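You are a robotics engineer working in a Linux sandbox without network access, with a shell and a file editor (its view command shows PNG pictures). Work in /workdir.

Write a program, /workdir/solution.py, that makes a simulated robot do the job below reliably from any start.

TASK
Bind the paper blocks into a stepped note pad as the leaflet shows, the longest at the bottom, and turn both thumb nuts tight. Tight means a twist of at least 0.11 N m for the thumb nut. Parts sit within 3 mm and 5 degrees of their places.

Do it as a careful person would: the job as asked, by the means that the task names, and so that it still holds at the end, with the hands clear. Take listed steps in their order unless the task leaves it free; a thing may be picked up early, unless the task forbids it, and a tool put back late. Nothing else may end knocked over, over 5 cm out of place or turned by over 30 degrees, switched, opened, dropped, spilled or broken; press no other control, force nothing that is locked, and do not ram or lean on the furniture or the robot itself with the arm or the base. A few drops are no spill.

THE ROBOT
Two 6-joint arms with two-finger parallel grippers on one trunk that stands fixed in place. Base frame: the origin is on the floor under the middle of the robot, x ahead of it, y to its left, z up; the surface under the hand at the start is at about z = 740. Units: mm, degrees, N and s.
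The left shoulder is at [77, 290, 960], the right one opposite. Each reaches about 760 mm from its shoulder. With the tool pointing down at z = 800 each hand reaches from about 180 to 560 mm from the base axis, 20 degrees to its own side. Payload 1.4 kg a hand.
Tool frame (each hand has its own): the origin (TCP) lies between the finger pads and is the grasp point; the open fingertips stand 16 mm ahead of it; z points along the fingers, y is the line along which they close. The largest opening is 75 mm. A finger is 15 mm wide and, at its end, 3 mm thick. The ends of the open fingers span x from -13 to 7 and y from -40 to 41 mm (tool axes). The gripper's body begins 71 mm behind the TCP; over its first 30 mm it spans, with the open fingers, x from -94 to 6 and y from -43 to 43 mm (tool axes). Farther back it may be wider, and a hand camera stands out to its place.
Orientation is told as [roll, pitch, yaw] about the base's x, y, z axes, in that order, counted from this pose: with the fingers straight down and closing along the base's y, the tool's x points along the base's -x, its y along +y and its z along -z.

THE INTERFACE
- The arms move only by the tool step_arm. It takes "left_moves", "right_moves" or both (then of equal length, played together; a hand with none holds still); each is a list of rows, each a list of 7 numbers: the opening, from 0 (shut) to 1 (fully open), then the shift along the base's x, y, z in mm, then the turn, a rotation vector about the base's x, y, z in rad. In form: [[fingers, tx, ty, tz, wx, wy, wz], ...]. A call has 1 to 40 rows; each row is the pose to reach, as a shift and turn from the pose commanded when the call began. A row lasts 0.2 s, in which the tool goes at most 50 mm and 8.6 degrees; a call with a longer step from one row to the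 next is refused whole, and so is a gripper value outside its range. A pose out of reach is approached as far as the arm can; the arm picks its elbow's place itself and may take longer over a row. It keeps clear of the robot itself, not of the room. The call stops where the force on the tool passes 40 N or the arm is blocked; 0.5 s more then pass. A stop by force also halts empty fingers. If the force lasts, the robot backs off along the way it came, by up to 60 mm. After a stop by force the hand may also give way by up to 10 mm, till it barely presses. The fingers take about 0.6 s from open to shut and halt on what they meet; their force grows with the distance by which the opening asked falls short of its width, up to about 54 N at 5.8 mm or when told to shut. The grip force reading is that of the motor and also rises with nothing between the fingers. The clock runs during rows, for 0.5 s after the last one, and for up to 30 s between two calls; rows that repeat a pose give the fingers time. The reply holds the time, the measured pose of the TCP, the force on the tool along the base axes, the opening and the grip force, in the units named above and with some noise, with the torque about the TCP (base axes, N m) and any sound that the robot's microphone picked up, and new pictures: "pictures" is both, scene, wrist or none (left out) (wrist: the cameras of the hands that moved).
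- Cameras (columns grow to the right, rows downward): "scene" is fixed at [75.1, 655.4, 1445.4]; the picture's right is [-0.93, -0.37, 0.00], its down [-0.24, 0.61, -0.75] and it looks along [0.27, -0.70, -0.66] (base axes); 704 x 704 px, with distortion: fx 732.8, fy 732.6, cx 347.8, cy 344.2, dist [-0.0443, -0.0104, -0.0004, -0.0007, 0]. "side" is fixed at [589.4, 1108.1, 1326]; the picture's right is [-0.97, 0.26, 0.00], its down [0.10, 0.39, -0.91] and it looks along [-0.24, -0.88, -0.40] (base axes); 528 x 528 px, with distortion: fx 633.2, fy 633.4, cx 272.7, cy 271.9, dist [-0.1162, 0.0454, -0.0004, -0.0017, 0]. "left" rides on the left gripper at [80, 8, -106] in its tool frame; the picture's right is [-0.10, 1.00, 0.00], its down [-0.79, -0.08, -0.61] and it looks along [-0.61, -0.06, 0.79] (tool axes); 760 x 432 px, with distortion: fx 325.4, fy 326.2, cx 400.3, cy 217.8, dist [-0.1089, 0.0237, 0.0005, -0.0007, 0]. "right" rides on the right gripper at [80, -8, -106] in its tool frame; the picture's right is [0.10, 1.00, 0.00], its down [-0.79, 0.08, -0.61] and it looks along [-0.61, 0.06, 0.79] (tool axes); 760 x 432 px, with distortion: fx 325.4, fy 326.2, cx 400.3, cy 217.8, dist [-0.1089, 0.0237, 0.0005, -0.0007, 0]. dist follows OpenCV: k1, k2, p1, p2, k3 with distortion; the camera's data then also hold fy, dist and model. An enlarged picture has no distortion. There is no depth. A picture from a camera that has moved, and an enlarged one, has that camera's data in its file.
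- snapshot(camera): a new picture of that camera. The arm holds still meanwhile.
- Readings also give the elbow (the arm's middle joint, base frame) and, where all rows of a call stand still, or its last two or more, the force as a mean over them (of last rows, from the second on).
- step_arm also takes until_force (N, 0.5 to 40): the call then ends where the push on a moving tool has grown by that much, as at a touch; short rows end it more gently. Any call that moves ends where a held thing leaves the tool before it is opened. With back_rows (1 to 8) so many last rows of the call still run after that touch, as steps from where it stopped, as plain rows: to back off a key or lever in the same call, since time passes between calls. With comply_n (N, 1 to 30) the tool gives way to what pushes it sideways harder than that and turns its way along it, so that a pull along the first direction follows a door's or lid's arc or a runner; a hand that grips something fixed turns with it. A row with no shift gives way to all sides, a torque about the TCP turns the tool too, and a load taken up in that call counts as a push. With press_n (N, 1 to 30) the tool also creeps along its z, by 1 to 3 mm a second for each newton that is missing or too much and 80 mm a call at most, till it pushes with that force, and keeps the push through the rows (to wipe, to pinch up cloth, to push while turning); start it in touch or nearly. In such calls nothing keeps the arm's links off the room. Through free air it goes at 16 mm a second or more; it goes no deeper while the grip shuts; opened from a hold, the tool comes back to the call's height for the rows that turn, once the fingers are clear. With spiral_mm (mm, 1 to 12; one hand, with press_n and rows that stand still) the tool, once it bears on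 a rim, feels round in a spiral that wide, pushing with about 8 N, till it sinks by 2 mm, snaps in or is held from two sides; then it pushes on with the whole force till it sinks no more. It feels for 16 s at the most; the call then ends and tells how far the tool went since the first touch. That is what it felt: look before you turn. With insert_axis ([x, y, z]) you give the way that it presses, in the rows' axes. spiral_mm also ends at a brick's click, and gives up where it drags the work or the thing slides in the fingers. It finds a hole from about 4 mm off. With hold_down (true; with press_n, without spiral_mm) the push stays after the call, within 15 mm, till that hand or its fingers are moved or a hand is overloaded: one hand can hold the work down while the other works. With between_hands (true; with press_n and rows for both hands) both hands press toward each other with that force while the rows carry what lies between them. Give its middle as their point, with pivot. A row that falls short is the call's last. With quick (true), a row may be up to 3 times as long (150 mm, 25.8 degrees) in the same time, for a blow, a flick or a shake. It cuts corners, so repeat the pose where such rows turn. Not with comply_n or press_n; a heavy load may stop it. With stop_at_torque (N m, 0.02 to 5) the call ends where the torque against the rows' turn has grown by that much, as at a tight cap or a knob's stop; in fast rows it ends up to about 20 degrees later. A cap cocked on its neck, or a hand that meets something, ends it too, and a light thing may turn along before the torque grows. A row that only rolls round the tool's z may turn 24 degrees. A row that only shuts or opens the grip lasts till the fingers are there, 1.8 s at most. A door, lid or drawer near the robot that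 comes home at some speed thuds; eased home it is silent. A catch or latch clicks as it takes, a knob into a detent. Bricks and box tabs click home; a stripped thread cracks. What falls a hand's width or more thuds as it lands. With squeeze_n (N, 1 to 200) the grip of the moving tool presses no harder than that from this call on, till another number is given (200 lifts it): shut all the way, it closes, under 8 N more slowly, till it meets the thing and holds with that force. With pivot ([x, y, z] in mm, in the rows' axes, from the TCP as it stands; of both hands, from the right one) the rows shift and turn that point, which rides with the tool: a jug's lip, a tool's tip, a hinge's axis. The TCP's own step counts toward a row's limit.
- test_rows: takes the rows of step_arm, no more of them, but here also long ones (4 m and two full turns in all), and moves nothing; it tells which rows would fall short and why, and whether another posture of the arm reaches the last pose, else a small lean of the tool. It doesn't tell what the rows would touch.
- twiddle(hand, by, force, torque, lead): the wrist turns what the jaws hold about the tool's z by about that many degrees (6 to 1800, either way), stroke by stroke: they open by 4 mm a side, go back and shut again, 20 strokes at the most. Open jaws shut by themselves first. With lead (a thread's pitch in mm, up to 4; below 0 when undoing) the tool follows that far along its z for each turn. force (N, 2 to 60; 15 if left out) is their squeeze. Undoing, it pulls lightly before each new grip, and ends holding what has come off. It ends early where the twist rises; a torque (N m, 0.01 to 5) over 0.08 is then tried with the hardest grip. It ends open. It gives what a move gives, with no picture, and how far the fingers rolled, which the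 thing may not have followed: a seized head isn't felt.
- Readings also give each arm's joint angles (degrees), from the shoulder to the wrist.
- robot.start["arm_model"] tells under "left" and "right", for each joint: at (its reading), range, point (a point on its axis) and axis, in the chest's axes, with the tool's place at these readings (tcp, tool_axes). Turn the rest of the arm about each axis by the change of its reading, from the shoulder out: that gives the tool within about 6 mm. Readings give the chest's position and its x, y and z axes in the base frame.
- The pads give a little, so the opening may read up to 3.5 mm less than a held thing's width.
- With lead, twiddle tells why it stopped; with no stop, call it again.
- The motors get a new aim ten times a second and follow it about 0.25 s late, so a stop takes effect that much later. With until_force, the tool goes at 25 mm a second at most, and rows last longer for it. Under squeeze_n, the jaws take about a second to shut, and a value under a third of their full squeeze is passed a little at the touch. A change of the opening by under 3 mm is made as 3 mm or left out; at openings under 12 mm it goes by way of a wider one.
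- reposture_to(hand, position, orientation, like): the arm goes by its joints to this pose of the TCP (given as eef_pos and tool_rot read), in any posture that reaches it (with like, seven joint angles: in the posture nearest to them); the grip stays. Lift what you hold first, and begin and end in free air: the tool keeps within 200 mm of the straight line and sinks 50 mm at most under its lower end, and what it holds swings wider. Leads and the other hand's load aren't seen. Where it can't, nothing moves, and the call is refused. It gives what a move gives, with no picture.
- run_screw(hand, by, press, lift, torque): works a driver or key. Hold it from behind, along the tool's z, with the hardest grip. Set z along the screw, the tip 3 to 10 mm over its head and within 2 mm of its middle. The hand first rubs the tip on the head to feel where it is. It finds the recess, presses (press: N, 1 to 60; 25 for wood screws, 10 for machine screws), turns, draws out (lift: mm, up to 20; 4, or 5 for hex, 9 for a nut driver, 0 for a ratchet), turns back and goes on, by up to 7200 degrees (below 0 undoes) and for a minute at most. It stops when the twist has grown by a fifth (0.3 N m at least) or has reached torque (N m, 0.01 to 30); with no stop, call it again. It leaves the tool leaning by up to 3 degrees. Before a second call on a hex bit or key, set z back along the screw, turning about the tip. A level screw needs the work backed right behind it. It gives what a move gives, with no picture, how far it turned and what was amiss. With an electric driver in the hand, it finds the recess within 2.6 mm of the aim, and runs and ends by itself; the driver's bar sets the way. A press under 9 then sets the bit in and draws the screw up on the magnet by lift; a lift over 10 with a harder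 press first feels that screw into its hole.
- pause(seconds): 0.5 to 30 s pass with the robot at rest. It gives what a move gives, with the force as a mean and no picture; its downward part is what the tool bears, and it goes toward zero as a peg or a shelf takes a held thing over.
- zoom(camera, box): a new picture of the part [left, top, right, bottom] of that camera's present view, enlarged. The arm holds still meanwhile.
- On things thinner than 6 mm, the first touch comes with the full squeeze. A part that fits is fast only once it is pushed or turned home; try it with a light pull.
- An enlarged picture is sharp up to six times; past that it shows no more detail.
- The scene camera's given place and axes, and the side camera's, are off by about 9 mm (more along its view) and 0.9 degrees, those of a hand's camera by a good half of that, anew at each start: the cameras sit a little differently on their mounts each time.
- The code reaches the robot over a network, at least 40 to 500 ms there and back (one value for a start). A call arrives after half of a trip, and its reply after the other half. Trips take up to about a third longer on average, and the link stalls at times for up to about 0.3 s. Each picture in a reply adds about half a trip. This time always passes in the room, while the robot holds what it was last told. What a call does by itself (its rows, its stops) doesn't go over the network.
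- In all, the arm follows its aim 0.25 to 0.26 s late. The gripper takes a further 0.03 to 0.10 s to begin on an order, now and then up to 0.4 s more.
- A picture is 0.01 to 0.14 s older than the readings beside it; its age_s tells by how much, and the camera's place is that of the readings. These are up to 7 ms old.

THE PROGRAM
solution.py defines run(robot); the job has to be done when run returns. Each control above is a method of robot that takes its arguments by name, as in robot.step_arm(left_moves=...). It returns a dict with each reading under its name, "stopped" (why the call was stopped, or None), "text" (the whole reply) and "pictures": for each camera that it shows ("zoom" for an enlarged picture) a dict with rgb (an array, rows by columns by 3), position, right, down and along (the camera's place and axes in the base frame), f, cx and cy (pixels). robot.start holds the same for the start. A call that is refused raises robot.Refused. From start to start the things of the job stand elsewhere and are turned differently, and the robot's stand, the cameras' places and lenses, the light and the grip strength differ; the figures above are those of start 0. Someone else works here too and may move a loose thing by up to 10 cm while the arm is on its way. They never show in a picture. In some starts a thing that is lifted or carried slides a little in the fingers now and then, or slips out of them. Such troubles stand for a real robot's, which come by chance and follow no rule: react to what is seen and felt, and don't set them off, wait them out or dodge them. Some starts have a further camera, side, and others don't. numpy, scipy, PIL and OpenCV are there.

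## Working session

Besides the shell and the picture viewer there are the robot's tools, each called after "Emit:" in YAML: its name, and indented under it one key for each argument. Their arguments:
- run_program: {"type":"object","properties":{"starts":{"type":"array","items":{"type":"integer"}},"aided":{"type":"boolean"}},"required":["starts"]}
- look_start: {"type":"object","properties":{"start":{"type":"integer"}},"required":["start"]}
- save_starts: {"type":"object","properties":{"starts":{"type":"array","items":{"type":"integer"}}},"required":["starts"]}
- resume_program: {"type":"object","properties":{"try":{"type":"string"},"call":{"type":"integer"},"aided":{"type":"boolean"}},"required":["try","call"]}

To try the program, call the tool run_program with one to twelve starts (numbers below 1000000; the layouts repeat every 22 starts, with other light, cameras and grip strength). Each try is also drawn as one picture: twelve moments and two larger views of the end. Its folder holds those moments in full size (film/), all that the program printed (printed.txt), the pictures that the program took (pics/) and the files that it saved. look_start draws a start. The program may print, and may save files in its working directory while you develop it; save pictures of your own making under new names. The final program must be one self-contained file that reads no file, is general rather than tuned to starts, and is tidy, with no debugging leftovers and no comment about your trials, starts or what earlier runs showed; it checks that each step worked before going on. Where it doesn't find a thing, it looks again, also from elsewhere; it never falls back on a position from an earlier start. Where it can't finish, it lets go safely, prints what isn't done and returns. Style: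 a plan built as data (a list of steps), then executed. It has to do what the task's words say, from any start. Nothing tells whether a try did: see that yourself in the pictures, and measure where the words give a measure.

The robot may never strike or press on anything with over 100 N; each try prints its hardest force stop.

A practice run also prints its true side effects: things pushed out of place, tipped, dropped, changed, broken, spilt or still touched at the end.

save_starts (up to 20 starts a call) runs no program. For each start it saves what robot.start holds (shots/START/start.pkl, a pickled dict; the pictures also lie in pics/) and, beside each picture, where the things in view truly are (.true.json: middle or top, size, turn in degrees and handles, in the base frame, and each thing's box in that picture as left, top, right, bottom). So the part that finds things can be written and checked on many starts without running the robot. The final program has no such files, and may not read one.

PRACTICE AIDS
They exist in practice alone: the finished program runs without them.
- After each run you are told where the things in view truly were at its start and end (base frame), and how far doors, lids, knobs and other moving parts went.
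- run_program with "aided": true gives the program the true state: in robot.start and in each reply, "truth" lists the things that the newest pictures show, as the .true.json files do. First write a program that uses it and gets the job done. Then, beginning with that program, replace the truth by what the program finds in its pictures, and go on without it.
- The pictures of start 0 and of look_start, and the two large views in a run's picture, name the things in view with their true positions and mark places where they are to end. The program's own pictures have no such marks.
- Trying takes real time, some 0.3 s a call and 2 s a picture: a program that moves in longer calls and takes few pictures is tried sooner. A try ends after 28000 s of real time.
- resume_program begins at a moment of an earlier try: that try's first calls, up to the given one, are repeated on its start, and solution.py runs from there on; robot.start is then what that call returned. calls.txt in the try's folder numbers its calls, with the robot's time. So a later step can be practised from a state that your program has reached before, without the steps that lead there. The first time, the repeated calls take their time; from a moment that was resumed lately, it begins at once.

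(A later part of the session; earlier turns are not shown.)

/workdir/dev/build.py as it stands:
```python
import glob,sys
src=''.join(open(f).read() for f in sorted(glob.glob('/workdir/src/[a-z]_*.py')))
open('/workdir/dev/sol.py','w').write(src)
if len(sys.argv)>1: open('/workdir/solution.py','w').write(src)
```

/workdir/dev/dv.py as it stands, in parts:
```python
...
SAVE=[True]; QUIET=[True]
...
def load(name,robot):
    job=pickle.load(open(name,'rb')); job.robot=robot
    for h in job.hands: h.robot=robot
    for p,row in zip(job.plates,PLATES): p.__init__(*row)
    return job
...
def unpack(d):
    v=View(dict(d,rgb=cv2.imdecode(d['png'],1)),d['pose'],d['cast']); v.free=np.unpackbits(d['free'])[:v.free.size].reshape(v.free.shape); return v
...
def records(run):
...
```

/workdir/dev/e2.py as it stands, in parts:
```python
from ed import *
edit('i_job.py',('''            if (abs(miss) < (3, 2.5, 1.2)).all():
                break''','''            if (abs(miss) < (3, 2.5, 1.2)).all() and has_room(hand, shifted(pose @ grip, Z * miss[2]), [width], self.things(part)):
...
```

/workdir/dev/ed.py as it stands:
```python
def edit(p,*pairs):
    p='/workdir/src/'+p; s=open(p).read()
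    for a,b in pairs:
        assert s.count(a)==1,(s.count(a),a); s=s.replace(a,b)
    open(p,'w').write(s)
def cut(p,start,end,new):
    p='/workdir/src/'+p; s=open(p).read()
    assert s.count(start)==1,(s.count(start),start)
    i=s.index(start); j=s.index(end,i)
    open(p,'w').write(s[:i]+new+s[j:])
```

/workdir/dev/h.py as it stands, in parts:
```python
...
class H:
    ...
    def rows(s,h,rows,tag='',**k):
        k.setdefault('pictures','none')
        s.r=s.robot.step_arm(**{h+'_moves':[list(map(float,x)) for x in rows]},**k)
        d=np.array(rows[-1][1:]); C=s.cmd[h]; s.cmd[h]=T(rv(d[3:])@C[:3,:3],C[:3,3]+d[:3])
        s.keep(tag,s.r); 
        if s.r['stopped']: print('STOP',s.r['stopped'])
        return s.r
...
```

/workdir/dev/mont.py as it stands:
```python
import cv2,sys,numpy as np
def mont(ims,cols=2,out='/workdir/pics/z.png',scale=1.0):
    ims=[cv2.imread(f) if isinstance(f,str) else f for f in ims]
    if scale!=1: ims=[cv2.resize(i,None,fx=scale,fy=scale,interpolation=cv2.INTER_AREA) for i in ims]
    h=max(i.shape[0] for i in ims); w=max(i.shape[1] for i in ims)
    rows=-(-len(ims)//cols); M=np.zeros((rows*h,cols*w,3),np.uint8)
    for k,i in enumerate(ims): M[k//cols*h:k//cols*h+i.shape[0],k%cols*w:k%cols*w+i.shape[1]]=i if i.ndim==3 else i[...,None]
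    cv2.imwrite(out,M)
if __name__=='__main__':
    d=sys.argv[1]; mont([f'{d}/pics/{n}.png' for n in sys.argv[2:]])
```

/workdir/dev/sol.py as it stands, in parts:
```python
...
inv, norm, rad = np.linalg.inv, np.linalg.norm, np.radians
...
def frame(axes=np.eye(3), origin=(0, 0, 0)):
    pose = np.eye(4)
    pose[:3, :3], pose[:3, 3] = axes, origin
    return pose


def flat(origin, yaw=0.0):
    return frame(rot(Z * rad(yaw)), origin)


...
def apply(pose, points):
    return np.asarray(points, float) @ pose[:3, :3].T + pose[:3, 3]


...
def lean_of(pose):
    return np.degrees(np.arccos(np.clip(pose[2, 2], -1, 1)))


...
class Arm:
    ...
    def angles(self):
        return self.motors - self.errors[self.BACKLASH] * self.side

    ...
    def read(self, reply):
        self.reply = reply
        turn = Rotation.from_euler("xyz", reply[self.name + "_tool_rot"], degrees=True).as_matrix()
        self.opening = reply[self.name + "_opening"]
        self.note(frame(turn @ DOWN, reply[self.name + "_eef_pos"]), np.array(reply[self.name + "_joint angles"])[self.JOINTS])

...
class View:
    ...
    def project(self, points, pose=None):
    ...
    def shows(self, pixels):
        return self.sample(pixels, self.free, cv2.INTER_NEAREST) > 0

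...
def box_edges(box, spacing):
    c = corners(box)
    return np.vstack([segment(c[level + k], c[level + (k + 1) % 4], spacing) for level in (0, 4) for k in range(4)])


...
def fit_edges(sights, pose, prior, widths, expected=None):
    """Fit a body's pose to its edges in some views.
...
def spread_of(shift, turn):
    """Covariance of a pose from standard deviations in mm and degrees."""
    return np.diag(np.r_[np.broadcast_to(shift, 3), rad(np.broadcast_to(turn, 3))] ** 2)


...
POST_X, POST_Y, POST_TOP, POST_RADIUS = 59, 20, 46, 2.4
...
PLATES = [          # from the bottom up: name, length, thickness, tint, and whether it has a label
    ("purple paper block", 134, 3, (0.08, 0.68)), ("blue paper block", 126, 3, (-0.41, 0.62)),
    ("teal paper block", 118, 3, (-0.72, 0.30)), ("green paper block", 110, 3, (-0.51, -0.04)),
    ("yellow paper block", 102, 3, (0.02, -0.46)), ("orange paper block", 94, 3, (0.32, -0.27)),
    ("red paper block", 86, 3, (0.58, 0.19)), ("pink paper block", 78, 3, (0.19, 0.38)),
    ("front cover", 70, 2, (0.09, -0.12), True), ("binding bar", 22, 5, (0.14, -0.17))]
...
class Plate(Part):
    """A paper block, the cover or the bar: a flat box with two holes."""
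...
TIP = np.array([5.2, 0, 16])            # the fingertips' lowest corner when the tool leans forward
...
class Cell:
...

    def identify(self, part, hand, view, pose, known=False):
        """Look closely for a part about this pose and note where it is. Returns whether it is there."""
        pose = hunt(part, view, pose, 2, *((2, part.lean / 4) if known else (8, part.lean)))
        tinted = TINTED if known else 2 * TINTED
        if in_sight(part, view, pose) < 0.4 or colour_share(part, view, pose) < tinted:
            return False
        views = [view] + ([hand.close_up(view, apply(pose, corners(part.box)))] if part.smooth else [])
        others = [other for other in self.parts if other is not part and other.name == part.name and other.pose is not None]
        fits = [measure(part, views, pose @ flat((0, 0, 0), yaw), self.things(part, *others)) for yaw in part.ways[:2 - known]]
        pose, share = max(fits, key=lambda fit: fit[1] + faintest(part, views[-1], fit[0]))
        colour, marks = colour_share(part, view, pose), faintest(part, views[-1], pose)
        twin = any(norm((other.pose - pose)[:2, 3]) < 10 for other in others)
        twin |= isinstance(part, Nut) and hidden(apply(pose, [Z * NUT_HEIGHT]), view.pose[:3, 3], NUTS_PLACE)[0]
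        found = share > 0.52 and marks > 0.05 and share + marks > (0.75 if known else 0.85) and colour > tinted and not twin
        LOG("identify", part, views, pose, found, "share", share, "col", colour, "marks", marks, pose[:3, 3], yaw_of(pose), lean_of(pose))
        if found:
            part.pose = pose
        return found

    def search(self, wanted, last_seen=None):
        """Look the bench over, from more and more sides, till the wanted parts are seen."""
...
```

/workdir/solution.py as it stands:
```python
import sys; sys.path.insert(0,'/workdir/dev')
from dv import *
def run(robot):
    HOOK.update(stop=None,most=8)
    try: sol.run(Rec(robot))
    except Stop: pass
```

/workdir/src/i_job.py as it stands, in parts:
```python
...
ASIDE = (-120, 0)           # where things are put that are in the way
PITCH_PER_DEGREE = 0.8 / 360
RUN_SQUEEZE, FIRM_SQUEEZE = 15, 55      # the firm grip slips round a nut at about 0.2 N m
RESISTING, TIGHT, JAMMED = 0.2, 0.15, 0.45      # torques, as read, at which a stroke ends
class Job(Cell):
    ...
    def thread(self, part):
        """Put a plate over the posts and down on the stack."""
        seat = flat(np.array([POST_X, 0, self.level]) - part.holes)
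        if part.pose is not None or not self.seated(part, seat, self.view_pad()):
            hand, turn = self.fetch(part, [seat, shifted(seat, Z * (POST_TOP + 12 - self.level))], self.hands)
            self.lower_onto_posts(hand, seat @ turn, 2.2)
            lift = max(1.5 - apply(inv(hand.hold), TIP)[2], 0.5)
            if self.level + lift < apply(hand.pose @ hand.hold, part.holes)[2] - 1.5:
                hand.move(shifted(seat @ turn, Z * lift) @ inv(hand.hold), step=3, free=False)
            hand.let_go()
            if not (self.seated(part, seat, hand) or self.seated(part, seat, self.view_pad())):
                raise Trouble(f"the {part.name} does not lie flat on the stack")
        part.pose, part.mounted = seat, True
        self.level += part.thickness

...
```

```bash
cd /workdir/dev; cat > t2.py <<'E'
from dv import *
SAVE[0]=False
import sys
for run in sys.argv[1:]:
  plates=[Plate(*r) for r in PLATES]; lev=8; seats=[]
  for p in plates: seats.append(flat(np.array([POST_X,0,lev])-p.holes)); lev+=p.thickness
  k=-1
  print(run)
  for r,n,tag,name,vs,pose,a in records(run):
    if tag=='seated': k=[p.name for p in plates].index(name)
    if tag not in('seated','identify','nut') or k<0: continue
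    v=unpack(vs[0]); out=[]
    for i in range(min(k+1,6)):
        p=plates[i]; e=box_edges(p.box,1.0); e=e[(e[:,0]<p.box[0]+7.5)&(e[:,2]>1)]
        eye=apply(inv(seats[i]),v.pose[:3,3])
        if v.shows(v.project(apply(seats[i],e[:,:3]))).mean()<0.9: out.append('    -     '); continue
        best=None
        for y in (-2,0,2):
            c=np.array([POST_X,0,0]); s=frame(origin=c)@flat((0,0,0),y)@frame(origin=-c)@seats[i]
            q,_,sh=fit_edges([(v,e)],s,spread_of((.5,1.5,.2),(.1,.1,1.5)),(2,1.5,1,.7))
            if best is None or sh>best[1]: best=(q,sh)
        out.append('%5.1f(%.1f)'%(apply(best[0],[p.box[0],0,0])[1],best[1]))
    if any('(' in o for o in out): print('%-9s #%3d %-6s'%(tag,n,name[:6]),' '.join(out))
E
python3 t2.py 043_start111 043_start117 | head -70
```

```text
043_start111
seated    # 24 purple   0.5(0.9)
seated    # 44 green      -          -          -        1.3(0.8)
identify  # 52 orange   4.1(0.8)  -2.6(0.8)  -4.5(0.8)   0.2(0.9)     -     
seated    # 57 orange     -          -          -          -        0.7(0.9)  -0.5(0.8)
identify  # 58 red pa   4.4(0.8)  -4.0(0.8)  -3.9(0.9)   1.5(0.9)   0.2(0.8)  -0.4(0.8)
seated    # 63 red pa     -          -          -          -          -       -0.3(0.8)
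seated    # 69 pink p     -          -          -          -          -       -0.4(0.9)
identify  # 70 front    3.8(0.9)  -4.3(0.8)  -4.1(0.9)   1.7(0.8)   1.0(0.8)  -0.2(0.9)
identify  # 76 bindin   4.3(0.9)  -4.1(0.8)  -3.8(0.8)   1.8(0.8)   0.9(0.9)  -0.4(0.8)
identify  # 84 bindin   4.5(0.9)  -3.7(0.8)  -3.6(0.8)   1.0(0.8)   1.2(0.8)   0.5(0.8)
identify  #101 bindin   4.7(0.9)  -3.6(0.9)  -3.5(0.8)   1.6(0.9)   1.2(0.9)   0.3(0.9)
identify  #102 bindin   4.6(0.9)  -4.1(0.8)  -3.8(0.9)   1.7(0.8)   1.1(0.8)  -0.2(0.8)
identify  #103 bindin   4.3(0.9)  -4.1(0.9)  -3.9(0.9)   1.2(0.9)   0.8(0.9)   0.0(0.9)
identify  #104 bindin   4.6(0.9)  -4.1(0.8)  -3.8(0.9)   1.7(0.8)   1.0(0.8)  -0.2(0.8)
identify  #105 bindin   4.7(0.9)  -3.7(0.8)  -3.5(0.8)   1.7(0.9)   1.3(0.9)   0.4(0.9)
identify  #106 bindin   4.6(0.9)  -4.1(0.8)  -3.8(0.8)   0.2(0.8)   0.9(0.8)  -0.2(0.8)
identify  #107 bindin   4.8(0.9)  -3.7(0.9)  -3.5(0.9)   1.7(0.9)   1.3(0.9)   0.4(0.9)
identify  #108 bindin   4.6(0.9)  -4.1(0.8)  -3.9(0.8)   1.9(0.8)   1.0(0.9)  -0.2(0.8)
identify  #109 bindin   4.6(0.9)  -3.8(0.9)  -3.6(0.8)   1.5(0.9)   1.2(0.9)   0.1(0.9)
identify  #110 bindin   4.6(0.9)  -4.1(0.8)  -3.9(0.9)   0.1(0.8)   0.8(0.9)  -0.2(0.8)
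identify  #111 bindin   4.6(0.9)  -3.7(0.9)  -3.6(0.8)   1.5(0.9)   1.2(0.9)   0.4(0.9)
identify  #112 bindin   4.6(0.9)  -4.1(0.8)  -3.9(0.9)  -0.1(0.8)   0.8(0.8)  -0.3(0.8)
identify  #113 bindin   4.8(0.9)  -3.6(0.9)  -3.5(0.8)   1.7(0.9)   1.3(0.9)   0.4(0.9)
identify  #114 bindin   4.6(0.9)  -4.0(0.8)  -3.8(0.8)   2.0(0.8)   0.9(0.9)  -0.2(0.8)
identify  #115 bindin   4.8(0.9)  -3.7(0.8)  -3.5(0.9)   1.7(0.9)   1.4(0.9)   0.6(0.8)
identify  #117 bindin   4.5(0.9)  -4.1(0.8)  -3.8(0.8)   1.7(0.8)   0.9(0.9)  -0.1(0.8)
identify  #118 bindin   4.5(0.9)  -3.7(0.8)  -3.6(0.9)   1.5(0.9)   1.1(0.8)   0.3(0.9)
identify  #119 bindin   4.5(0.9)  -4.1(0.8)  -3.9(0.9)   1.7(0.8)   0.9(0.9)  -0.1(0.8)
identify  #120 bindin   4.8(0.9)  -3.6(0.9)  -3.4(0.9)   1.7(0.9)   1.3(0.9)   0.4(0.9)
identify  #121 bindin   4.5(0.9)  -4.1(0.8)  -3.9(0.9)   1.6(0.8)   1.0(0.9)   0.0(0.8)
identify  #122 bindin   4.7(0.9)  -3.7(0.8)  -3.6(0.8)   1.6(0.9)   1.3(0.9)   0.2(0.9)
identify  #123 bindin   4.6(0.9)  -4.1(0.8)  -3.8(0.9)   1.8(0.8)   1.0(0.9)  -0.2(0.8)
identify  #124 bindin   4.6(0.9)  -3.8(0.9)  -3.6(0.9)   1.5(0.9)   1.2(0.9)   0.3(0.9)
identify  #125 bindin   4.6(0.9)  -4.2(0.8)  -3.9(0.9)   1.6(0.8)   0.7(0.8)  -0.4(0.8)
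identify  #126 bindin   4.6(0.9)  -3.8(0.9)  -3.7(0.9)   1.5(0.9)   1.1(0.9)   0.3(0.9)
identify  #127 bindin   4.6(0.9)  -4.1(0.8)  -3.9(0.9)   0.1(0.8)   0.9(0.9)  -0.1(0.8)
identify  #128 bindin   4.8(0.9)  -3.6(0.8)  -3.5(0.8)   1.6(0.9)   1.5(0.9)   0.5(0.9)
identify  #129 bindin   4.5(0.9)  -4.1(0.8)  -3.9(0.9)   1.7(0.8)   0.8(0.9)  -0.3(0.8)
043_start117
seated    # 41 teal p     -          -        0.5(0.9)
seated    # 47 green      -          -          -        1.4(0.8)
seated    # 53 yellow     -          -          -          -        0.4(0.9)
identify  # 54 orange   1.0(0.8)  -3.7(0.8)  -3.8(0.9)     -          -     
seated    # 59 orange     -          -          -          -          -        0.4(0.8)
identify  # 60 red pa   2.0(0.9)  -3.5(0.9)  -2.9(0.9)   3.2(0.9)   0.4(0.9)   0.7(0.9)
seated    # 66 red pa     -          -          -          -          -        0.4(0.9)
seated    # 73 pink p     -          -          -          -          -        0.3(0.8)
identify  # 74 front    0.8(0.9)  -3.5(0.9)  -3.6(0.9)   3.0(0.9)   0.6(0.9)   0.5(0.9)
seated    # 79 front      -          -          -          -          -        0.3(0.8)
nut       # 94 thumb    1.6(0.8)  -3.5(0.8)  -3.0(0.8)   2.3(0.7)   1.0(0.8)   0.7(0.8)
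nut       # 95 thumb    1.4(0.9)  -3.4(0.8)  -3.3(0.8)   2.4(0.7)   0.6(0.8)   1.6(0.8)
nut       # 96 thumb    1.6(0.8)  -3.6(0.8)  -2.7(0.8)   2.1(0.8)   1.1(0.8)   0.5(0.8)
nut       #105 thumb    1.5(0.8)  -3.5(0.8)  -3.2(0.7)   2.5(0.7)   0.7(0.8)   0.8(0.8)
nut       #106 thumb    1.4(0.8)  -3.4(0.8)  -3.1(0.7)   2.5(0.7)   0.9(0.8)   0.9(0.8)
nut       #107 thumb    1.3(0.8)  -3.3(0.8)  -3.0(0.7)   2.7(0.7)   1.1(0.8)   0.8(0.7)
```

```bash
cd /workdir/dev; cat > t3.py <<'E'
from dv import *
import sys,re
for d in sorted(glob.glob('/workdir/runs/043*')):
    f=open(d+'/rec.pkl','rb'); pickle.load(f); log=[]
    try:
        while 1: log.append(pickle.load(f))
    except EOFError: pass
    L=open(d+'/log.txt').read().split('\n'); calls=[int(re.search(r'call (\d+)',l).group(1)) for l in L if l.startswith('==')]
    out=[]
    for k in range(2,11):
        job=pickle.load(open(d+'/job%02d.pkl'%(k+1),'rb')); lev=job.level-job.plates[k-2].thickness
        hand=job.busy
        idx=[i for i in range(calls[k],calls[k+1]) if log[i][0]=='step_arm' and hand.name+'_moves' in log[i][1] and len(log[i][1][hand.name+'_moves'])==3 and not any(log[i][1][hand.name+'_moves'][0][1:]) and log[i][1][hand.name+'_moves'][0][0]>.5]
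        if not idx: out.append('   -   '); continue
        i=idx[-1]; z=[]
        hand.side=np.zeros(6)
        for j in (i-1,i):
            hand.read(log[j][2]); z.append(apply(hand.pose,TIP)[2]-lev)
        out.append('%s%4.1f/%4.1f'%(hand.name[0],*z))
    print(d[-3:],' '.join(out))
E
python3 t3.py
```

```text
111 l 2.4/ 2.4 r-0.1/-0.0 r 1.7/-0.3 l 0.4/ 0.6 r 2.3/-0.1 l 1.5/ 1.5 r 1.2/-0.5 l 2.4/ 3.8 l-0.1/ 0.5Traceback (most recent call last):
  File "/workdir/dev/t3.py", line 18, in <module>
    hand.read(log[j][2]); z.append(apply(hand.pose,TIP)[2]-lev)
    ~~~~~~~~~^^^^^^^^^^^
  File "/workdir/dev/sol.py", line 195, in read
    turn = Rotation.from_euler("xyz", reply[self.name + "_tool_rot"], degrees=True).as_matrix()
                                      ~~~~~^^^^^^^^^^^^^^^^^^^^^^^^^
KeyError: 'right_tool_rot'
```

```bash
cd /workdir/dev; sed -i "s/for j in (i-1,i):/for j in (i-1,i):\n            if hand.name+'_tool_rot' not in log[j][2]: z.append(99); continue/" t3.py; python3 t3.py
```

```text
111 l 2.4/ 2.4 r-0.1/-0.0 r 1.7/-0.3 l 0.4/ 0.6 r 2.3/-0.1 l 1.5/ 1.5 r 1.2/-0.5 l 2.4/ 3.8 l-0.1/ 0.5
113 r 1.3/ 0.1 r 2.1/ 0.6 r 2.4/ 1.4 r 2.4/ 1.9 r 0.4/ 0.4 r 1.3/ 1.3 r 1.0/-0.1 r 0.2/ 0.1 r99.0/ 3.7
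114 l 2.0/-0.3 r 0.9/ 1.2 r 0.8/-1.2 l 2.3/ 0.6 r 0.4/ 0.4 l 0.6/ 0.7 l 2.0/ 1.5 l 2.0/ 1.8 l 2.3/ 2.4
115 l 1.6/ 0.1 r 1.7/-0.9 r 1.9/ 1.3 l 1.3/ 0.5 r-0.1/-1.2 l-0.2/-0.4 l 2.5/ 2.0 l 3.2/ 2.9 l 2.4/ 2.5
116 l 1.8/ 1.6 r 1.8/ 1.0 r 2.9/-2.3 l-0.7/ 1.5 r 2.6/ 1.9 l 4.3/ 4.3 l 3.1/ 3.9 l 1.6/-0.0 l 1.8/ 2.6
117 l 0.8/ 0.8 r 1.8/ 1.4 l 1.2/-0.3 l-0.2/-1.9 r-0.6/ 1.2 l 1.9/ 1.6 l 3.0/ 2.2 l 1.5/ 1.5 l 0.7/ 1.1
118 l 2.4/ 2.0 r 1.6/ 1.1 r 1.0/ 1.0 l 0.9/ 0.9 r 0.4/ 0.0 l 0.6/-0.3 l 2.1/ 0.2 l 1.1/ 0.8 l 2.2/ 2.3
120 l 2.4/ 2.3 r-0.1/ 0.0 r 1.0/-0.1 l 2.4/ 0.7 r 0.3/-0.9 l 1.0/-0.8 r 3.6/ 4.3 l 4.1/ 4.3 l 3.2/ 3.1
122 l 2.8/ 0.3 r 1.8/ 1.7 r 3.1/ 0.1 l 1.9/ 2.1 r 2.1/ 2.1 l 1.5/ 1.2 r 2.3/-1.7 l 2.0/ 1.6 l 2.6/ 1.6
129 l 0.0/ 0.6 r 0.4/ 0.0 l 2.3/ 1.1 l 4.0/ 0.7 r 0.1/ 0.6 l-0.1/-0.0 l 2.1/ 2.3 l 1.7/ 1.9 l 2.1/ 2.0
130 l 1.2/ 1.2 r 2.0/ 1.2 r 2.7/ 1.9 l 1.9/ 1.5 r 3.8/ 2.3 l 1.6/ 0.6 r 2.9/ 1.8 l 2.6/ 1.7 l 1.5/ 1.2
131 l 0.0/ 0.2 r 0.2/ 0.3 r 0.7/ 0.7 l 0.9/ 1.1 r 1.3/ 0.8 l 1.7/-0.5 r 2.9/ 2.9 l 4.8/ 2.6 l 3.6/ 3.3
```

```bash
cd /workdir/dev; cat > e3.py <<'E'
from ed import *
edit('i_job.py',('''lift = max(1.5 - apply(inv(hand.hold), TIP)[2], 0.5)''','''lift = TIP_CLEARANCE - apply(inv(hand.hold), TIP)[2]'''),
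('''PITCH_PER_DEGREE = 0.8 / 360
''','''TIP_CLEARANCE = 4.5         # fingertips that open lower over the stack than this may drag its top block along
PITCH_PER_DEGREE = 0.8 / 360
'''))
E
python3 e3.py; python3 build.py; F="grep -v -e creep -e sides"; sed -n '/== 9 /,/== 10/p' ../runs/043_start113/log.txt | $F | cut -c1-170;  sed -n '/== 6 /,/== 7/p' ../runs/043_start113/log.txt | $F | cut -c1-170; sed -n '/== 5 /,/== 6/p' ../runs/043_start114/log.txt | $F | cut -c1-170; sed -n '/== 11 /,/== 12/p' ../runs/043_start114/log.txt | $F | cut -c1-170; sed -n '/== 10 /,/== 11/p' ../runs/043_start130/log.txt | $F | cut -c1-170
```

```text
== 9 put the pink paper block on the posts  call 286 t 528  
aside  pink p right [-120.  100.   14.] -0.00
identify #65 pink p True share 0.72 col 0.96 marks 0.38 [ 56.  266.8  13.9] 0.07 0.11
aside  pink p right [-120.  100.   14.] -0.00
identify #66 pink p True share 0.72 col 0.95 marks 0.38 [ 56.2 266.6  13.9] 0.08 0.19
aside  pink p right [-120.  100.   14.] -0.00
identify #67 pink p True share 0.72 col 0.96 marks 0.38 [ 55.8 266.8  14. ] 0.06 0.12
aside  pink p right [-120.  100.   14.] -0.00
identify #68 pink p True share 0.72 col 0.96 marks 0.38 [ 55.9 266.8  13.9] 0.06 0.09
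aside  pink p right [-120.  100.   14.] -0.00
identify #69 pink p True share 0.73 col 0.95 marks 0.39 [ 55.8 266.7  14. ] 0.05 0.14
aside  pink p right [-120.  100.   14.] -0.00
identify #70 pink p True share 0.72 col 0.96 marks 0.37 [ 55.8 266.8  13.9] 0.05 0.09
aside  pink p right [-120.  100.   14.] -0.00
identify #71 pink p True share 0.71 col 0.96 marks 0.38 [ 55.9 266.7  14. ] 0.07 0.08
!!   could not put the pink paper block on the posts: the pink paper block cannot be picked up
aside  pink p right [-120.  100.   14.] -0.00
identify #72 pink p True share 0.73 col 0.96 marks 0.39 [ 55.9 266.8  14. ] 0.02 0.14
aside  pink p right [-120.  100.   14.] -0.00
identify #73 pink p True share 0.73 col 0.95 marks 0.39 [ 55.8 266.8  14. ] 0.09 0.13
aside  pink p right [-120.  100.   14.] -0.00
identify #74 pink p True share 0.69 col 0.37 marks 0.15 [ 54.9 266.2  14.4] 0.32 0.35
  down #75 pink p 0.81 [ 0.5  0.2 -0.4] 0.47
grip  pink p right 55.60 45.08 [-16.    0.   -4.5]
inspect #76 pink p 0.60 0.76 slip [ 4.  -0.8  2.8 -0.2 -0.3 -1.1] at [-86.8  98.2  37.8  -0.3  -0.4  -1.3]
identify #77 pink p True share 0.76 col 0.77 marks 0.54 [-122.   100.2   13.9] 0.27 0.07
  down #78 pink p 0.84 [-0.5  1.4  0.6] 0.69
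grip  pink p right 55.40 12.00 [ 0.   0.  -4.5]
inspect #79 pink p 0.69 0.81 slip [-0.  -0.   0.7 -0.  -0.2  0.1] at [56.4  0.2 60.1 -0.1  0.1  0.3]
inspect #80 pink p 0.63 0.80 slip [ 0.  -0.1 -0.1  0.1 -0.1  0. ] at [58.1 -0.3 53.2  0.4 -0.5 -0.2]
inspect #81 pink p 0.58 0.81 slip [ 0.  -0.1 -0.1  0.  -0.1  0. ] at [58.4 -0.6 40.1 -0.8  0.3 -0.3]
seated #82 pink p 0.78 0.89 [-0.3  0.3 -0.1  0.  -0.3  0.2]
== 10 put the front cover on the posts  call 425 t 1501  
== 6 put the yellow paper block on the posts  call 167 t 368  
identify #40 yellow True share 0.81 col 0.91 marks 0.43 [  59.  -268.1   14.2] 0.61 0.29
  down #41 yellow 0.83 [0.5 0.  2.3] 0.91
  down #42 yellow 0.83 [ 0.7 -0.   2.2] 0.90
  down #43 yellow 0.82 [ 0.7 -0.   2.2] 0.93
identify #44 yellow True share 0.80 col 0.89 marks 0.45 [  58.8 -268.1   14.1] 0.59 0.18
  down #45 yellow 0.81 [-2.6  0.5 -1.2] 0.88
  down #46 yellow 0.83 [-1.   0.4 -1.7] 0.93
  down #47 yellow 0.83 [-0.6 -0.2 -0.4] 0.90
grip  yellow right 55.40 18.00 [-4.   0.  -4.5]
inspect #48 yellow 0.59 0.82 slip [-0.8 -0.   0.6 -0.2  0.   0.1] at [58.1  1.3 61.8 -0.2  0.1  0.2]
inspect #49 yellow 0.70 0.82 slip [ 0.1 -0.  -0.1  0.  -0.   0. ] at [58.5 -0.4 52.8  0.5 -0.7  0.1]
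inspect #50 yellow 0.69 0.81 slip [ 0. -0.  0.  0.  0.  0.] at [58.8  0.1 39.6 -0.7  0.4  0. ]
seated #51 yellow 0.76 0.86 [ 0.1 -0.3  0.1 -0.1 -0.4 -1.1]
== 7 put the orange paper block on the posts  call 220 t 433  
== 5 put the green paper block on the posts  call 150 t 408  
identify #39 green  True share 0.79 col 0.67 marks 0.50 [ 41.4 186.8  14. ] -0.42 0.14
  down #40 green  0.84 [-1.7  0.2  5.2] 0.71
  down #41 green  0.84 [-1.7  0.2  5.2] 0.72
  down #42 green  0.83 [-1.6  0.2  5.2] 0.72
identify #43 green  True share 0.74 col 0.68 marks 0.50 [ 39.7 186.6  14.1] -0.30 0.76
  down #44 green  0.82 [-1.7  0.  -1.9] 0.72
  down #45 green  0.82 [ 0.7 -0.2 -1.7] 0.71
  down #46 green  0.82 [ 0.4 -0.2 -0.2] 0.72
grip  green  left 55.30 30.00 [-4.   0.  -4.5]
inspect #47 green  0.74 0.81 slip [ 0.2  0.1  0.2 -0.1 -0.3 -0.2] at [57.4 -3.3 58.8  0.2 -0.1 -0.4]
inspect #48 green  0.73 0.81 slip [-0.1  0.1  0.1 -0.   0.   0. ] at [59.8  2.4 53.2 -0.3 -0.8  0.1]
inspect #49 green  0.70 0.79 slip [-0.1 -0.   0.1  0.   0.1 -0.1] at [59.4  0.4 43.6  0.4  0.5 -0.3]
seated #50 green  0.82 0.68 [ 0.3  0.5 -0.1  0.1 -0.4 -0. ]
== 6 put the yellow paper block on the posts  call 204 t 498  
== 11 put the binding bar on the posts  call 398 t 797  
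identify #87 bindin False share 0.30 col 0.93 marks -0.09 [-126.   -98.9   13.9] -0.03 0.43
identify #88 bindin True share 0.80 col 0.70 marks 0.79 [-143.6  -98.     3.6] 0.80 11.26
identify #89 bindin True share 0.73 col 0.78 marks 0.58 [-142.7  -98.2    4.1] 1.00 19.04
identify #90 bindin True share 0.73 col 0.80 marks 0.59 [-142.9  -98.2    4.1] 1.12 19.91
identify #91 bindin True share 0.68 col 0.78 marks 0.50 [-143.1  -98.1    4.2] 1.49 19.85
  down #92 bindin 0.84 [ 0.1  2.1 -0.6] 0.80
grip  bindin left 55.30 27.00 [-2.5  0.   0.7]
inspect #93 bindin 0.72 0.74 slip [ 0.5  0.2  0.1  0.4  1.5 -0.1] at [64.1 -0.3 68.9  0.1  0.7 -0.1]
inspect #94 bindin 0.68 0.74 slip [-0.4 -0.   0.2  0.1  0.   0.1] at [57.8 -1.5 50.9 -0.3 -0.4 -0.2]
inspect #95 bindin 0.68 0.78 slip [ 0.2 -0.1 -0.1 -0.3  0.  -0.4] at [59.7 -0.8 41.2  0.3  1.2 -0.5]
seated #96 bindin 0.75 0.79 [-0.8  0.3  0.1 -0.1  0.2 -0.9]
== 12 screw the left thumb nut down  call 449 t 908  
== 10 put the front cover on the posts  call 339 t 653  
identify #70 front  True share 0.75 col 0.61 marks 0.50 [-95.8 185.6  14.1] 1.10 0.09
  down #71 front  0.79 [ 0.7 -0.6  1.3] 0.73
  down #72 front  0.80 [ 0.7 -0.5  1.3] 0.76
  down #73 front  0.80 [ 0.6 -0.5  1.2] 0.74
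identify #74 front  True share 0.75 col 0.60 marks 0.52 [-95.7 185.8  14.1] 1.04 0.07
  down #75 front  0.82 [-2.1 -0.4 -0.4] 0.70
grip  front  left 55.30 21.00 [-24.    0.   -4.5]
inspect #76 front  0.73 0.73 slip [0.5 0.3 0.  0.1 0.2 0.3] at [60.2 -0.2 56.5 -0.   0.3  0.4]
inspect #77 front  0.73 0.71 slip [-0.1  0.   0.  -0.1 -0.   0. ] at [59.  -0.5 55.3 -0.7 -1.  -0.2]
inspect #78 front  0.73 0.73 slip [ 0.1  0.   0.   0.1  0.1 -0. ] at [59.2 -0.2 41.   0.3  0.3 -0.2]
seated #79 front  0.75 0.43 [-0.4  0.   0.  -0.1 -0.2 -0.2]
== 11 put the binding bar on the posts  call 386 t 713  
```

```bash
cd /workdir/dev; F="grep -v -e creep -e sides"; sed -n '/== 4 /,/== 5/p' ../runs/043_start122/log.txt | $F | cut -c1-170;  sed -n '/== 11 /,/== 12/p' ../runs/043_start122/log.txt | $F | cut -c1-170; sed -n '/== 12 /,/== 13/p' ../runs/043_start120/log.txt | $F | cut -c1-150 | grep -v stroke;  sed -n '/== 6 /,/== 7/p' ../runs/043_start130/log.txt | $F | cut -c1-170; for s in 113 114 115 116 117 118 120 122 129 130 131; do echo $s; sed -n '/== 14 /,$p' ../runs/043_start$s/log.txt | grep -E "^stroke|^==" | awk '{ if ($1=="==") printf " | "; else printf "%s:%d%s ", $3,$5,($NF=="True"?"*":"") } END {print ""}'; done
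```

```text
== 4 put the teal paper block on the posts  call 111 t 321  
aside  bindin right [-120.    20.     0.8] -0.00
identify #31 bindin True share 0.65 col 0.98 marks 0.76 [  0.  -81.4  17.2] 26.75 0.04
  down #32 bindin 0.78 [-0.2  0.3  0.8] 0.94
grip  bindin right 17.10 12.00 [-2.5  0.   0.7]
identify #33 bindin True share 0.63 col 0.96 marks 0.61 [ -4.4 -70.4  13.4] 28.58 26.44
aside  bindin left [-120.    20.     0.8] -0.00
identify #34 bindin True share 0.77 col 0.61 marks 0.75 [ -4.2 -70.4  13.5] 28.53 24.83
  down #35 bindin 0.80 [ 1.4 -0.   0.5] 0.60
grip  bindin left 21.20 12.00 [-0.   3.   0.7]
inspect #36 bindin 0.73 0.75 slip [ 0.  -3.2 -0.3 -1.3  0.1  0.4] at [-119.2   17.9   18.1   -1.3    0.4    0.5]
identify #37 teal p True share 0.71 col 0.76 marks 0.58 [  37.  -105.1   14.1] 2.25 0.74
  down #38 teal p 0.79 [-2.3  0.4 -0.8] 0.76
grip  teal p right 55.40 24.00 [-4.   0.  -4.5]
inspect #39 teal p 0.68 0.78 slip [ 1.   0.   0.8  0.2 -0.3 -0.3] at [60.1  1.6 62.8  0.2 -0.2 -0.1]
inspect #40 teal p 0.66 0.77 slip [ 0.   0.   0.1 -0.  -0.   0. ] at [59.6  0.6 53.5  0.8 -0.7  0.4]
inspect #41 teal p 0.64 0.76 slip [-0.1 -0.   0.   0.1 -0.1 -0.1] at [59.4  0.3 40.4  0.   0.4  0.4]
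seated #42 teal p 0.80 0.75 [ 0.7 -0.2  0.1 -0.  -0.4 -0.1]
== 5 put the green paper block on the posts  call 184 t 443  
== 11 put the binding bar on the posts  call 377 t 745  
identify #79 bindin True share 0.69 col 0.78 marks 0.60 [-119.2   21.4    0.6] -0.74 0.46
  down #80 bindin 0.47 [ 1.2  1.  -0.8] 0.00
identify #81 bindin True share 0.70 col 0.68 marks 0.49 [-174.5   14.3    0.7] -3.19 0.03
identify #82 bindin True share 0.72 col 0.85 marks 0.63 [-174.9   14.3    0.6] -3.04 0.35
  down #83 bindin 0.82 [-2.2  2.5 -0.5] 0.70
  down #84 bindin 0.85 [-0.7  0.4  0.1] 0.69
grip  bindin left 55.40 30.00 [-2.5  0.   0.7]
inspect #85 bindin 0.56 0.73 slip [ 1.9  0.  -0.5 -0.4  0.4 -0.3] at [62.1  0.6 63.3 -0.5 -0.3 -0.2]
inspect #86 bindin 0.65 0.73 slip [-0.   0.   0.   0.   0.3 -0.1] at [58.2  0.5 52.  -0.3 -0.3 -0.1]
inspect #87 bindin 0.68 0.75 slip [-0.2  0.   0.2  0.3  0.2  0.3] at [58.8 -0.8 40.9  0.8  1.3  0.2]
seated #88 bindin 0.74 0.75 [-0.5 -0.7  0.1  0.4 -2.2 -0.1]
== 12 screw the left thumb nut down  call 430 t 831  
== 12 screw the left thumb nut down  call 398 t 847  
identify #82 thumb  True share 0.73 col 0.63 marks 0.54 [-159.1  -45.     0.8] 0.00 0.01
  down #83 thumb  0.82 [-0.5  2.  -0.2] 0.50
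grip  thumb  left 15.10 36.00 [-2.   0.   5.5]
inspect #84 thumb  0.73 0.82 slip [ 0.2  0.   0.5 -0.1  0.1  0. ] at [ 60.2  22.8  58.3   0.2  -0.  -16. ]
inspect #85 thumb  0.73 0.84 slip [ 0.1  0.   0.  -0.1  0.  -0. ] at [ 58.1  19.3  53.5  -0.3  -0.4 -16.9]
inspect #86 thumb  0.72 0.83 slip [ 0.5  0.  -0.   0.  -1.6 -0. ] at [ 58.7  20.   44.    0.   -0.2 -16.9]
nut #87 thumb  0.78 0.59 0.49 [0.1 0.8 5.2]
nut #88 thumb  0.79 0.53 0.50 [-0.3  0.1  5.3]
nut #89 thumb  0.84 0.25 0.62 [-0.3 -0.1  5.3]
nut #90 thumb  0.81 0.28 0.56 [0.5 0.1 3.9]
nut #91 thumb  0.82 0.25 0.54 [ 0.  -0.   2.8]
nut #92 thumb  0.83 0.32 0.57 [0.  0.2 1.3]
nut #93 thumb  0.80 0.23 0.55 [ 0.  -0.   0.3]
== 13 screw the right thumb nut down  call 574 t 1471  
== 6 put the yellow paper block on the posts  call 176 t 412  
identify #41 yellow True share 0.74 col 0.86 marks 0.54 [  45.3 -268.5   14.2] 0.82 0.16
  down #42 yellow 0.84 [-0.8  0.7 -0.3] 0.90
grip  yellow right 55.80 24.00 [-16.    0.   -4.5]
stopped   stopped in row 5 (right hand): the held thing left the tool; the commanded pose is now the measured one 27.50 [  15.7 -154.    83.7]
!!   could not put the yellow paper block on the posts: the yellow paper block slipped out of the right hand
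seated #43 yellow 0.80 0.00 [-1.2 -0.1 -1.4 -0.1 -0.2 -0.2]
identify #44 yellow True share 0.74 col 0.86 marks 0.56 [  44.4 -267.6   14.1] 7.62 0.14
identify #45 yellow True share 0.77 col 0.89 marks 0.55 [  44.1 -267.4   14.1] 7.62 0.20
  down #46 yellow 0.80 [-2.  -1.5 -2.4] 0.93
  down #47 yellow 0.82 [-0.7 -1.2 -0.7] 0.89
grip  yellow right 55.30 30.00 [-4.   0.  -4.5]
inspect #48 yellow 0.69 0.80 slip [-0.7  0.   0.1 -0.2 -0.2  0.1] at [55.8  1.6 57.3 -0.5 -0.1  0.2]
inspect #49 yellow 0.70 0.79 slip [ 0.  -0.  -0.   0.1 -0.   0. ] at [59.1 -1.7 52.9  0.4 -0.6  0.2]
inspect #50 yellow 0.70 0.78 slip [-0.   0.1  0.  -0.1 -0.1 -0. ] at [59.4 -0.5 41.5 -0.5  0.7  0.6]
seated #51 yellow 0.80 0.85 [ 0.3 -0.6  0.1  0.  -0.4  0.2]
== 7 put the orange paper block on the posts  call 239 t 509  
113
 | 0.20:17* 0.45:47 0.20:2* 0.45:21* 0.15:3*  | 0.20:27* 0.45:47 0.20:1* 0.45:48 0.15:0*  | 
114
 | 0.20:93 0.20:93 0.20:93 0.20:15* 0.45:48 0.20:1* 0.45:47 0.15:2*  | 0.20:93 0.20:93 0.20:93 0.20:24* 0.45:48 0.20:2* 0.45:48 0.15:2*  | 
115
 | 0.20:80 0.20:79 0.20:79 0.20:5* 0.45:48 0.20:5* 0.45:48 0.15:2*  | 0.20:93 0.20:93 0.20:93 0.20:10* 0.45:48 0.20:9* 0.45:48 0.15:0*  | 
116
 | 0.20:79 0.20:79 0.20:79 0.20:78 0.20:8* 0.45:47 0.20:1* 0.45:47 0.15:1*  | 0.20:93 0.20:93 0.20:93 0.20:19* 0.45:48 0.20:4* 0.45:48 0.15:0*  | 
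117
 | 0.20:109 0.20:109 0.20:109 0.20:110 0.20:58* 0.45:48 0.20:2* 0.45:47 0.15:1*  | 0.20:110 0.20:109 0.20:110 0.20:109 0.20:76* 0.45:47 0.20:3* 0.45:47 0.15:2*  | 
118
 | 0.20:109 0.20:109 0.20:109 0.20:109 0.20:74* 0.45:48 0.20:3* 0.45:48 0.15:1*  | 0.20:109 0.20:109 0.20:109 0.20:109 0.20:79* 0.45:48 0.20:3* 0.45:48 0.15:0*  | 
120
 | 0.20:79 0.20:79 0.20:79 0.20:29* 0.45:48 0.20:1* 0.45:48 0.15:2*  | 0.20:79 0.20:79 0.20:79 0.20:15* 0.45:48 0.20:2* 0.45:48 0.15:2*  | 
122
 | 0.20:82* 0.45:48 0.20:2* 0.45:39* 0.15:4*  | 0.20:109 0.20:110 0.20:110 0.20:109 0.20:83* 0.45:47 0.20:3* 0.45:25* 0.15:2*  | 
129
 | 0.20:93 0.20:93 0.20:93 0.20:12* 0.45:48 0.20:2* 0.45:48 0.15:2*  | 0.20:87* 0.45:49 0.20:1* 0.45:48 0.15:1*  | 
130
 | 0.20:28* 0.45:47 0.20:12* 0.45:49 0.15:1*  | 0.20:110 0.20:109 0.20:109 0.20:109 0.20:78* 0.45:48 0.20:2* 0.45:48 0.15:1*  | 
131
 | 0.20:75* 0.45:47 0.20:1* 0.45:35* 0.15:2*  | 0.20:109 0.20:110 0.20:109 0.20:110 0.20:77* 0.45:48 0.20:1* 0.45:14* 0.15:3*  | 
```

```bash
cd /workdir/dev; cat > t4.py <<'E'
from dv import *
import sys,re
def show_calls(run,a,b,k):
    d=glob.glob('/workdir/runs/'+run)[0]
    f=open(d+'/rec.pkl','rb'); pickle.load(f); log=[]
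    try:
        while 1: log.append(pickle.load(f))
    except EOFError: pass
    job=pickle.load(open(d+'/job%02d.pkl'%k,'rb'))
    for i in range(a,b):
        n,kw,r=log[i]
        if n!='step_arm': continue
        hand=job.hands[0 if 'left_moves' in kw else 1]; rows=np.array(kw[hand.name+'_moves']); hand.read(r)
        print(i,hand.name,len(rows),{x:y for x,y in kw.items() if 'moves' not in x and x!='pictures'},rows[-1,1:4].round(1),np.degrees(rows[-1,4:]).round(1),'tip',apply(hand.pose,TIP).round(1),'tilt %.0f'%(180-lean_of(hand.pose)),'F',r[hand.name+'_wrist_force'],'elb %.0f'%hand.angles[2],r['stopped'])
show_calls('043_start114',150,178,6); print(); show_calls('043_start113',167,190,7); print(); show_calls('043_start130',339,360,11)
E
python3 t4.py
```

```text
150 right 18 {} [-137.5 -348.   367.2] [ -0.1 -13.1   2.1] tip [-130.7 -349.4  444.3] tilt 50 F [-0.6, -0.3, -2.1] elb 66 None
151 left 16 {} [ 181.9 -101.7 -393.9] [-0.3 25.8 -2.3] tip [ 24.8 185.4  51.7] tilt 24 F [-0.3, 0.9, 0.0] elb 76 None
155 left 4 {} [ -1.1   3.  -26.5] [-0.1 -1.7  0.5] tip [ 24.2 187.8  24.7] tilt 25 F [-0.1, 0.2, 1.0] elb 81 None
156 left 10 {'comply_n': 30} [ 0.3 -4.  -9. ] [ 0.1  1.1 -0.7] tip [ 22.6 186.3  13.2] tilt 25 F [0.3, -0.3, 0.1] elb 81 None
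157 left 6 {'comply_n': 30} [ 0.6 -0.1 -5.5] [ 0.2  0.9 -0.2] tip [ 22.5 185.7  12.9] tilt 24 F [-2.9, 0.6, 2.5] elb 79 None
160 left 6 {'comply_n': 30} [ 0.9  0.7 -2.1] [ 0.2  0.8 -0.1] tip [ 22.6 186.   12.6] tilt 23 F [-3.9, 0.3, 4.0] elb 78 None
163 left 6 {'comply_n': 30} [ 0.7  0.3 -1.3] [0.1 0.6 0. ] tip [ 22.8 186.4  12.5] tilt 22 F [-2.9, 0.4, 4.2] elb 76 None
166 left 8 {} [10.3 -0.3 36.9] [-0.4 -7.7  0.7] tip [ 38.2 185.7  44.5] tilt 30 F [-0.4, -0.5, 0.6] elb 83 None
170 left 4 {} [ -3.1  -0.7 -22.3] [-0.2 -2.4  0.1] tip [ 35.5 185.5  21. ] tilt 32 F [-0.6, -0.6, 0.6] elb 89 None
171 left 7 {'comply_n': 30} [ 0.7 -0.6 -7.5] [ 0.1  0.8 -0.4] tip [ 34.  185.4  11.7] tilt 31 F [-1.1, 0.6, 1.1] elb 88 None
172 left 4 {'comply_n': 30} [ 0.6  1.  -5.1] [0.1 0.9 0.1] tip [ 34.9 186.1   6.3] tilt 31 F [-1.4, -0.8, 0.2] elb 86 None
175 left 4 {'comply_n': 30} [1.9 0.2 0.7] [ 0.1  0.9 -0. ] tip [ 37.1 186.    6.4] tilt 30 F [-1.6, 0.7, 0.6] elb 84 None

167 right 13 {} [-151.2 -231.6  -26.4] [17.6 19.2  1. ] tip [  54.7 -268.5   49.4] tilt 12 F [0.1, 0.9, 1.1] elb 114 None
171 right 4 {} [  0.5   1.3 -23.7] [-1.9 -1.2 -0. ] tip [  54.7 -267.3   25.8] tilt 14 F [1.5, -1.2, 0.0] elb 118 None
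172 right 10 {'comply_n': 30} [ 1.7 -1.5 -9.3] [ 0.6  0.2 -0.1] tip [  56.5 -267.5   16.9] tilt 13 F [-0.4, 0.8, 0.2] elb 118 None
173 right 8 {'comply_n': 30} [-0.5  0.2 -6.6] [0.4 0.4 0. ] tip [  56.  -267.5   12.1] tilt 13 F [-0.6, 0.8, 3.0] elb 117 None
176 right 3 {'comply_n': 30} [-1.3  1.1 -0.5] [ 0.6  0.7 -0. ] tip [  56.  -267.2   12.3] tilt 12 F [-1.4, 0.3, 1.3] elb 116 None
179 right 3 {'comply_n': 30} [ 0.3  0.1 -0.5] [0.4 0.5 0. ] tip [  55.8 -267.5   12.2] tilt 12 F [-2.0, 1.6, 2.1] elb 116 None
182 right 7 {} [-1.5  1.2 39.2] [-5.  -4.6  0.5] tip [  54.5 -267.    47.9] tilt 18 F [-2.7, 1.9, 1.5] elb 122 None
186 right 4 {} [ -0.3   0.8 -24.1] [-0.7 -1.9 -0.5] tip [  54.5 -267.4   25. ] tilt 20 F [0.1, 0.5, 0.9] elb 125 None
187 right 9 {'comply_n': 30} [ 1.1 -1.6 -9.1] [0.4 0.7 0. ] tip [  53.9 -268.    14.5] tilt 19 F [0.6, 0.7, -1.5] elb 125 None
188 right 6 {'comply_n': 30} [ 0.1  1.5 -5.9] [0.7 0.7 0.3] tip [  52.4 -267.5    8.7] tilt 18 F [-0.6, 0.5, 1.0] elb 125 None

339 left 10 {} [-116.9  187.7  -42.8] [1.5 2.6 0.3] tip [-99.5 186.7  51.6] tilt 27 F [-0.1, 0.4, 0.2] elb 130 None
343 left 4 {} [ -0.8  -2.  -25.3] [-1.2 -1.7 -0.2] tip [-99.2 184.7  26.1] tilt 29 F [0.3, 0.0, 0.5] elb 133 None
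344 left 10 {'comply_n': 30} [ 2.2  0.7 -9.1] [0.5 0.6 0.1] tip [-98.6 184.5  16.7] tilt 28 F [-0.8, -0.3, 1.2] elb 133 None
345 left 8 {'comply_n': 30} [-0.4 -0.1 -6.4] [0.2 0.5 0. ] tip [-98.7 185.2  11.2] tilt 27 F [0.8, -0.1, 2.5] elb 132 None
349 left 3 {'comply_n': 30} [-0.7  2.8 -1.1] [0.3 1.1 0.4] tip [-98.9 185.6  10.7] tilt 27 F [-1.6, -0.3, 2.9] elb 132 None
352 left 3 {'comply_n': 30} [-0.5 -1.3 -0.6] [ 0.1  0.5 -0.4] tip [-98.9 185.3  10.7] tilt 27 F [-1.4, 0.2, 1.5] elb 131 None
355 left 7 {} [-18.6  -1.4  39. ] [-0.   5.1 -0.2] tip [-121.9  185.9   46.7] tilt 21 F [-0.8, 1.1, -0.8] elb 128 None
359 left 4 {} [ -0.3  -1.3 -22.6] [-1.1 -1.9 -0. ] tip [-120.   184.7   25.2] tilt 23 F [-2.6, 1.0, 0.9] elb 131 None
```

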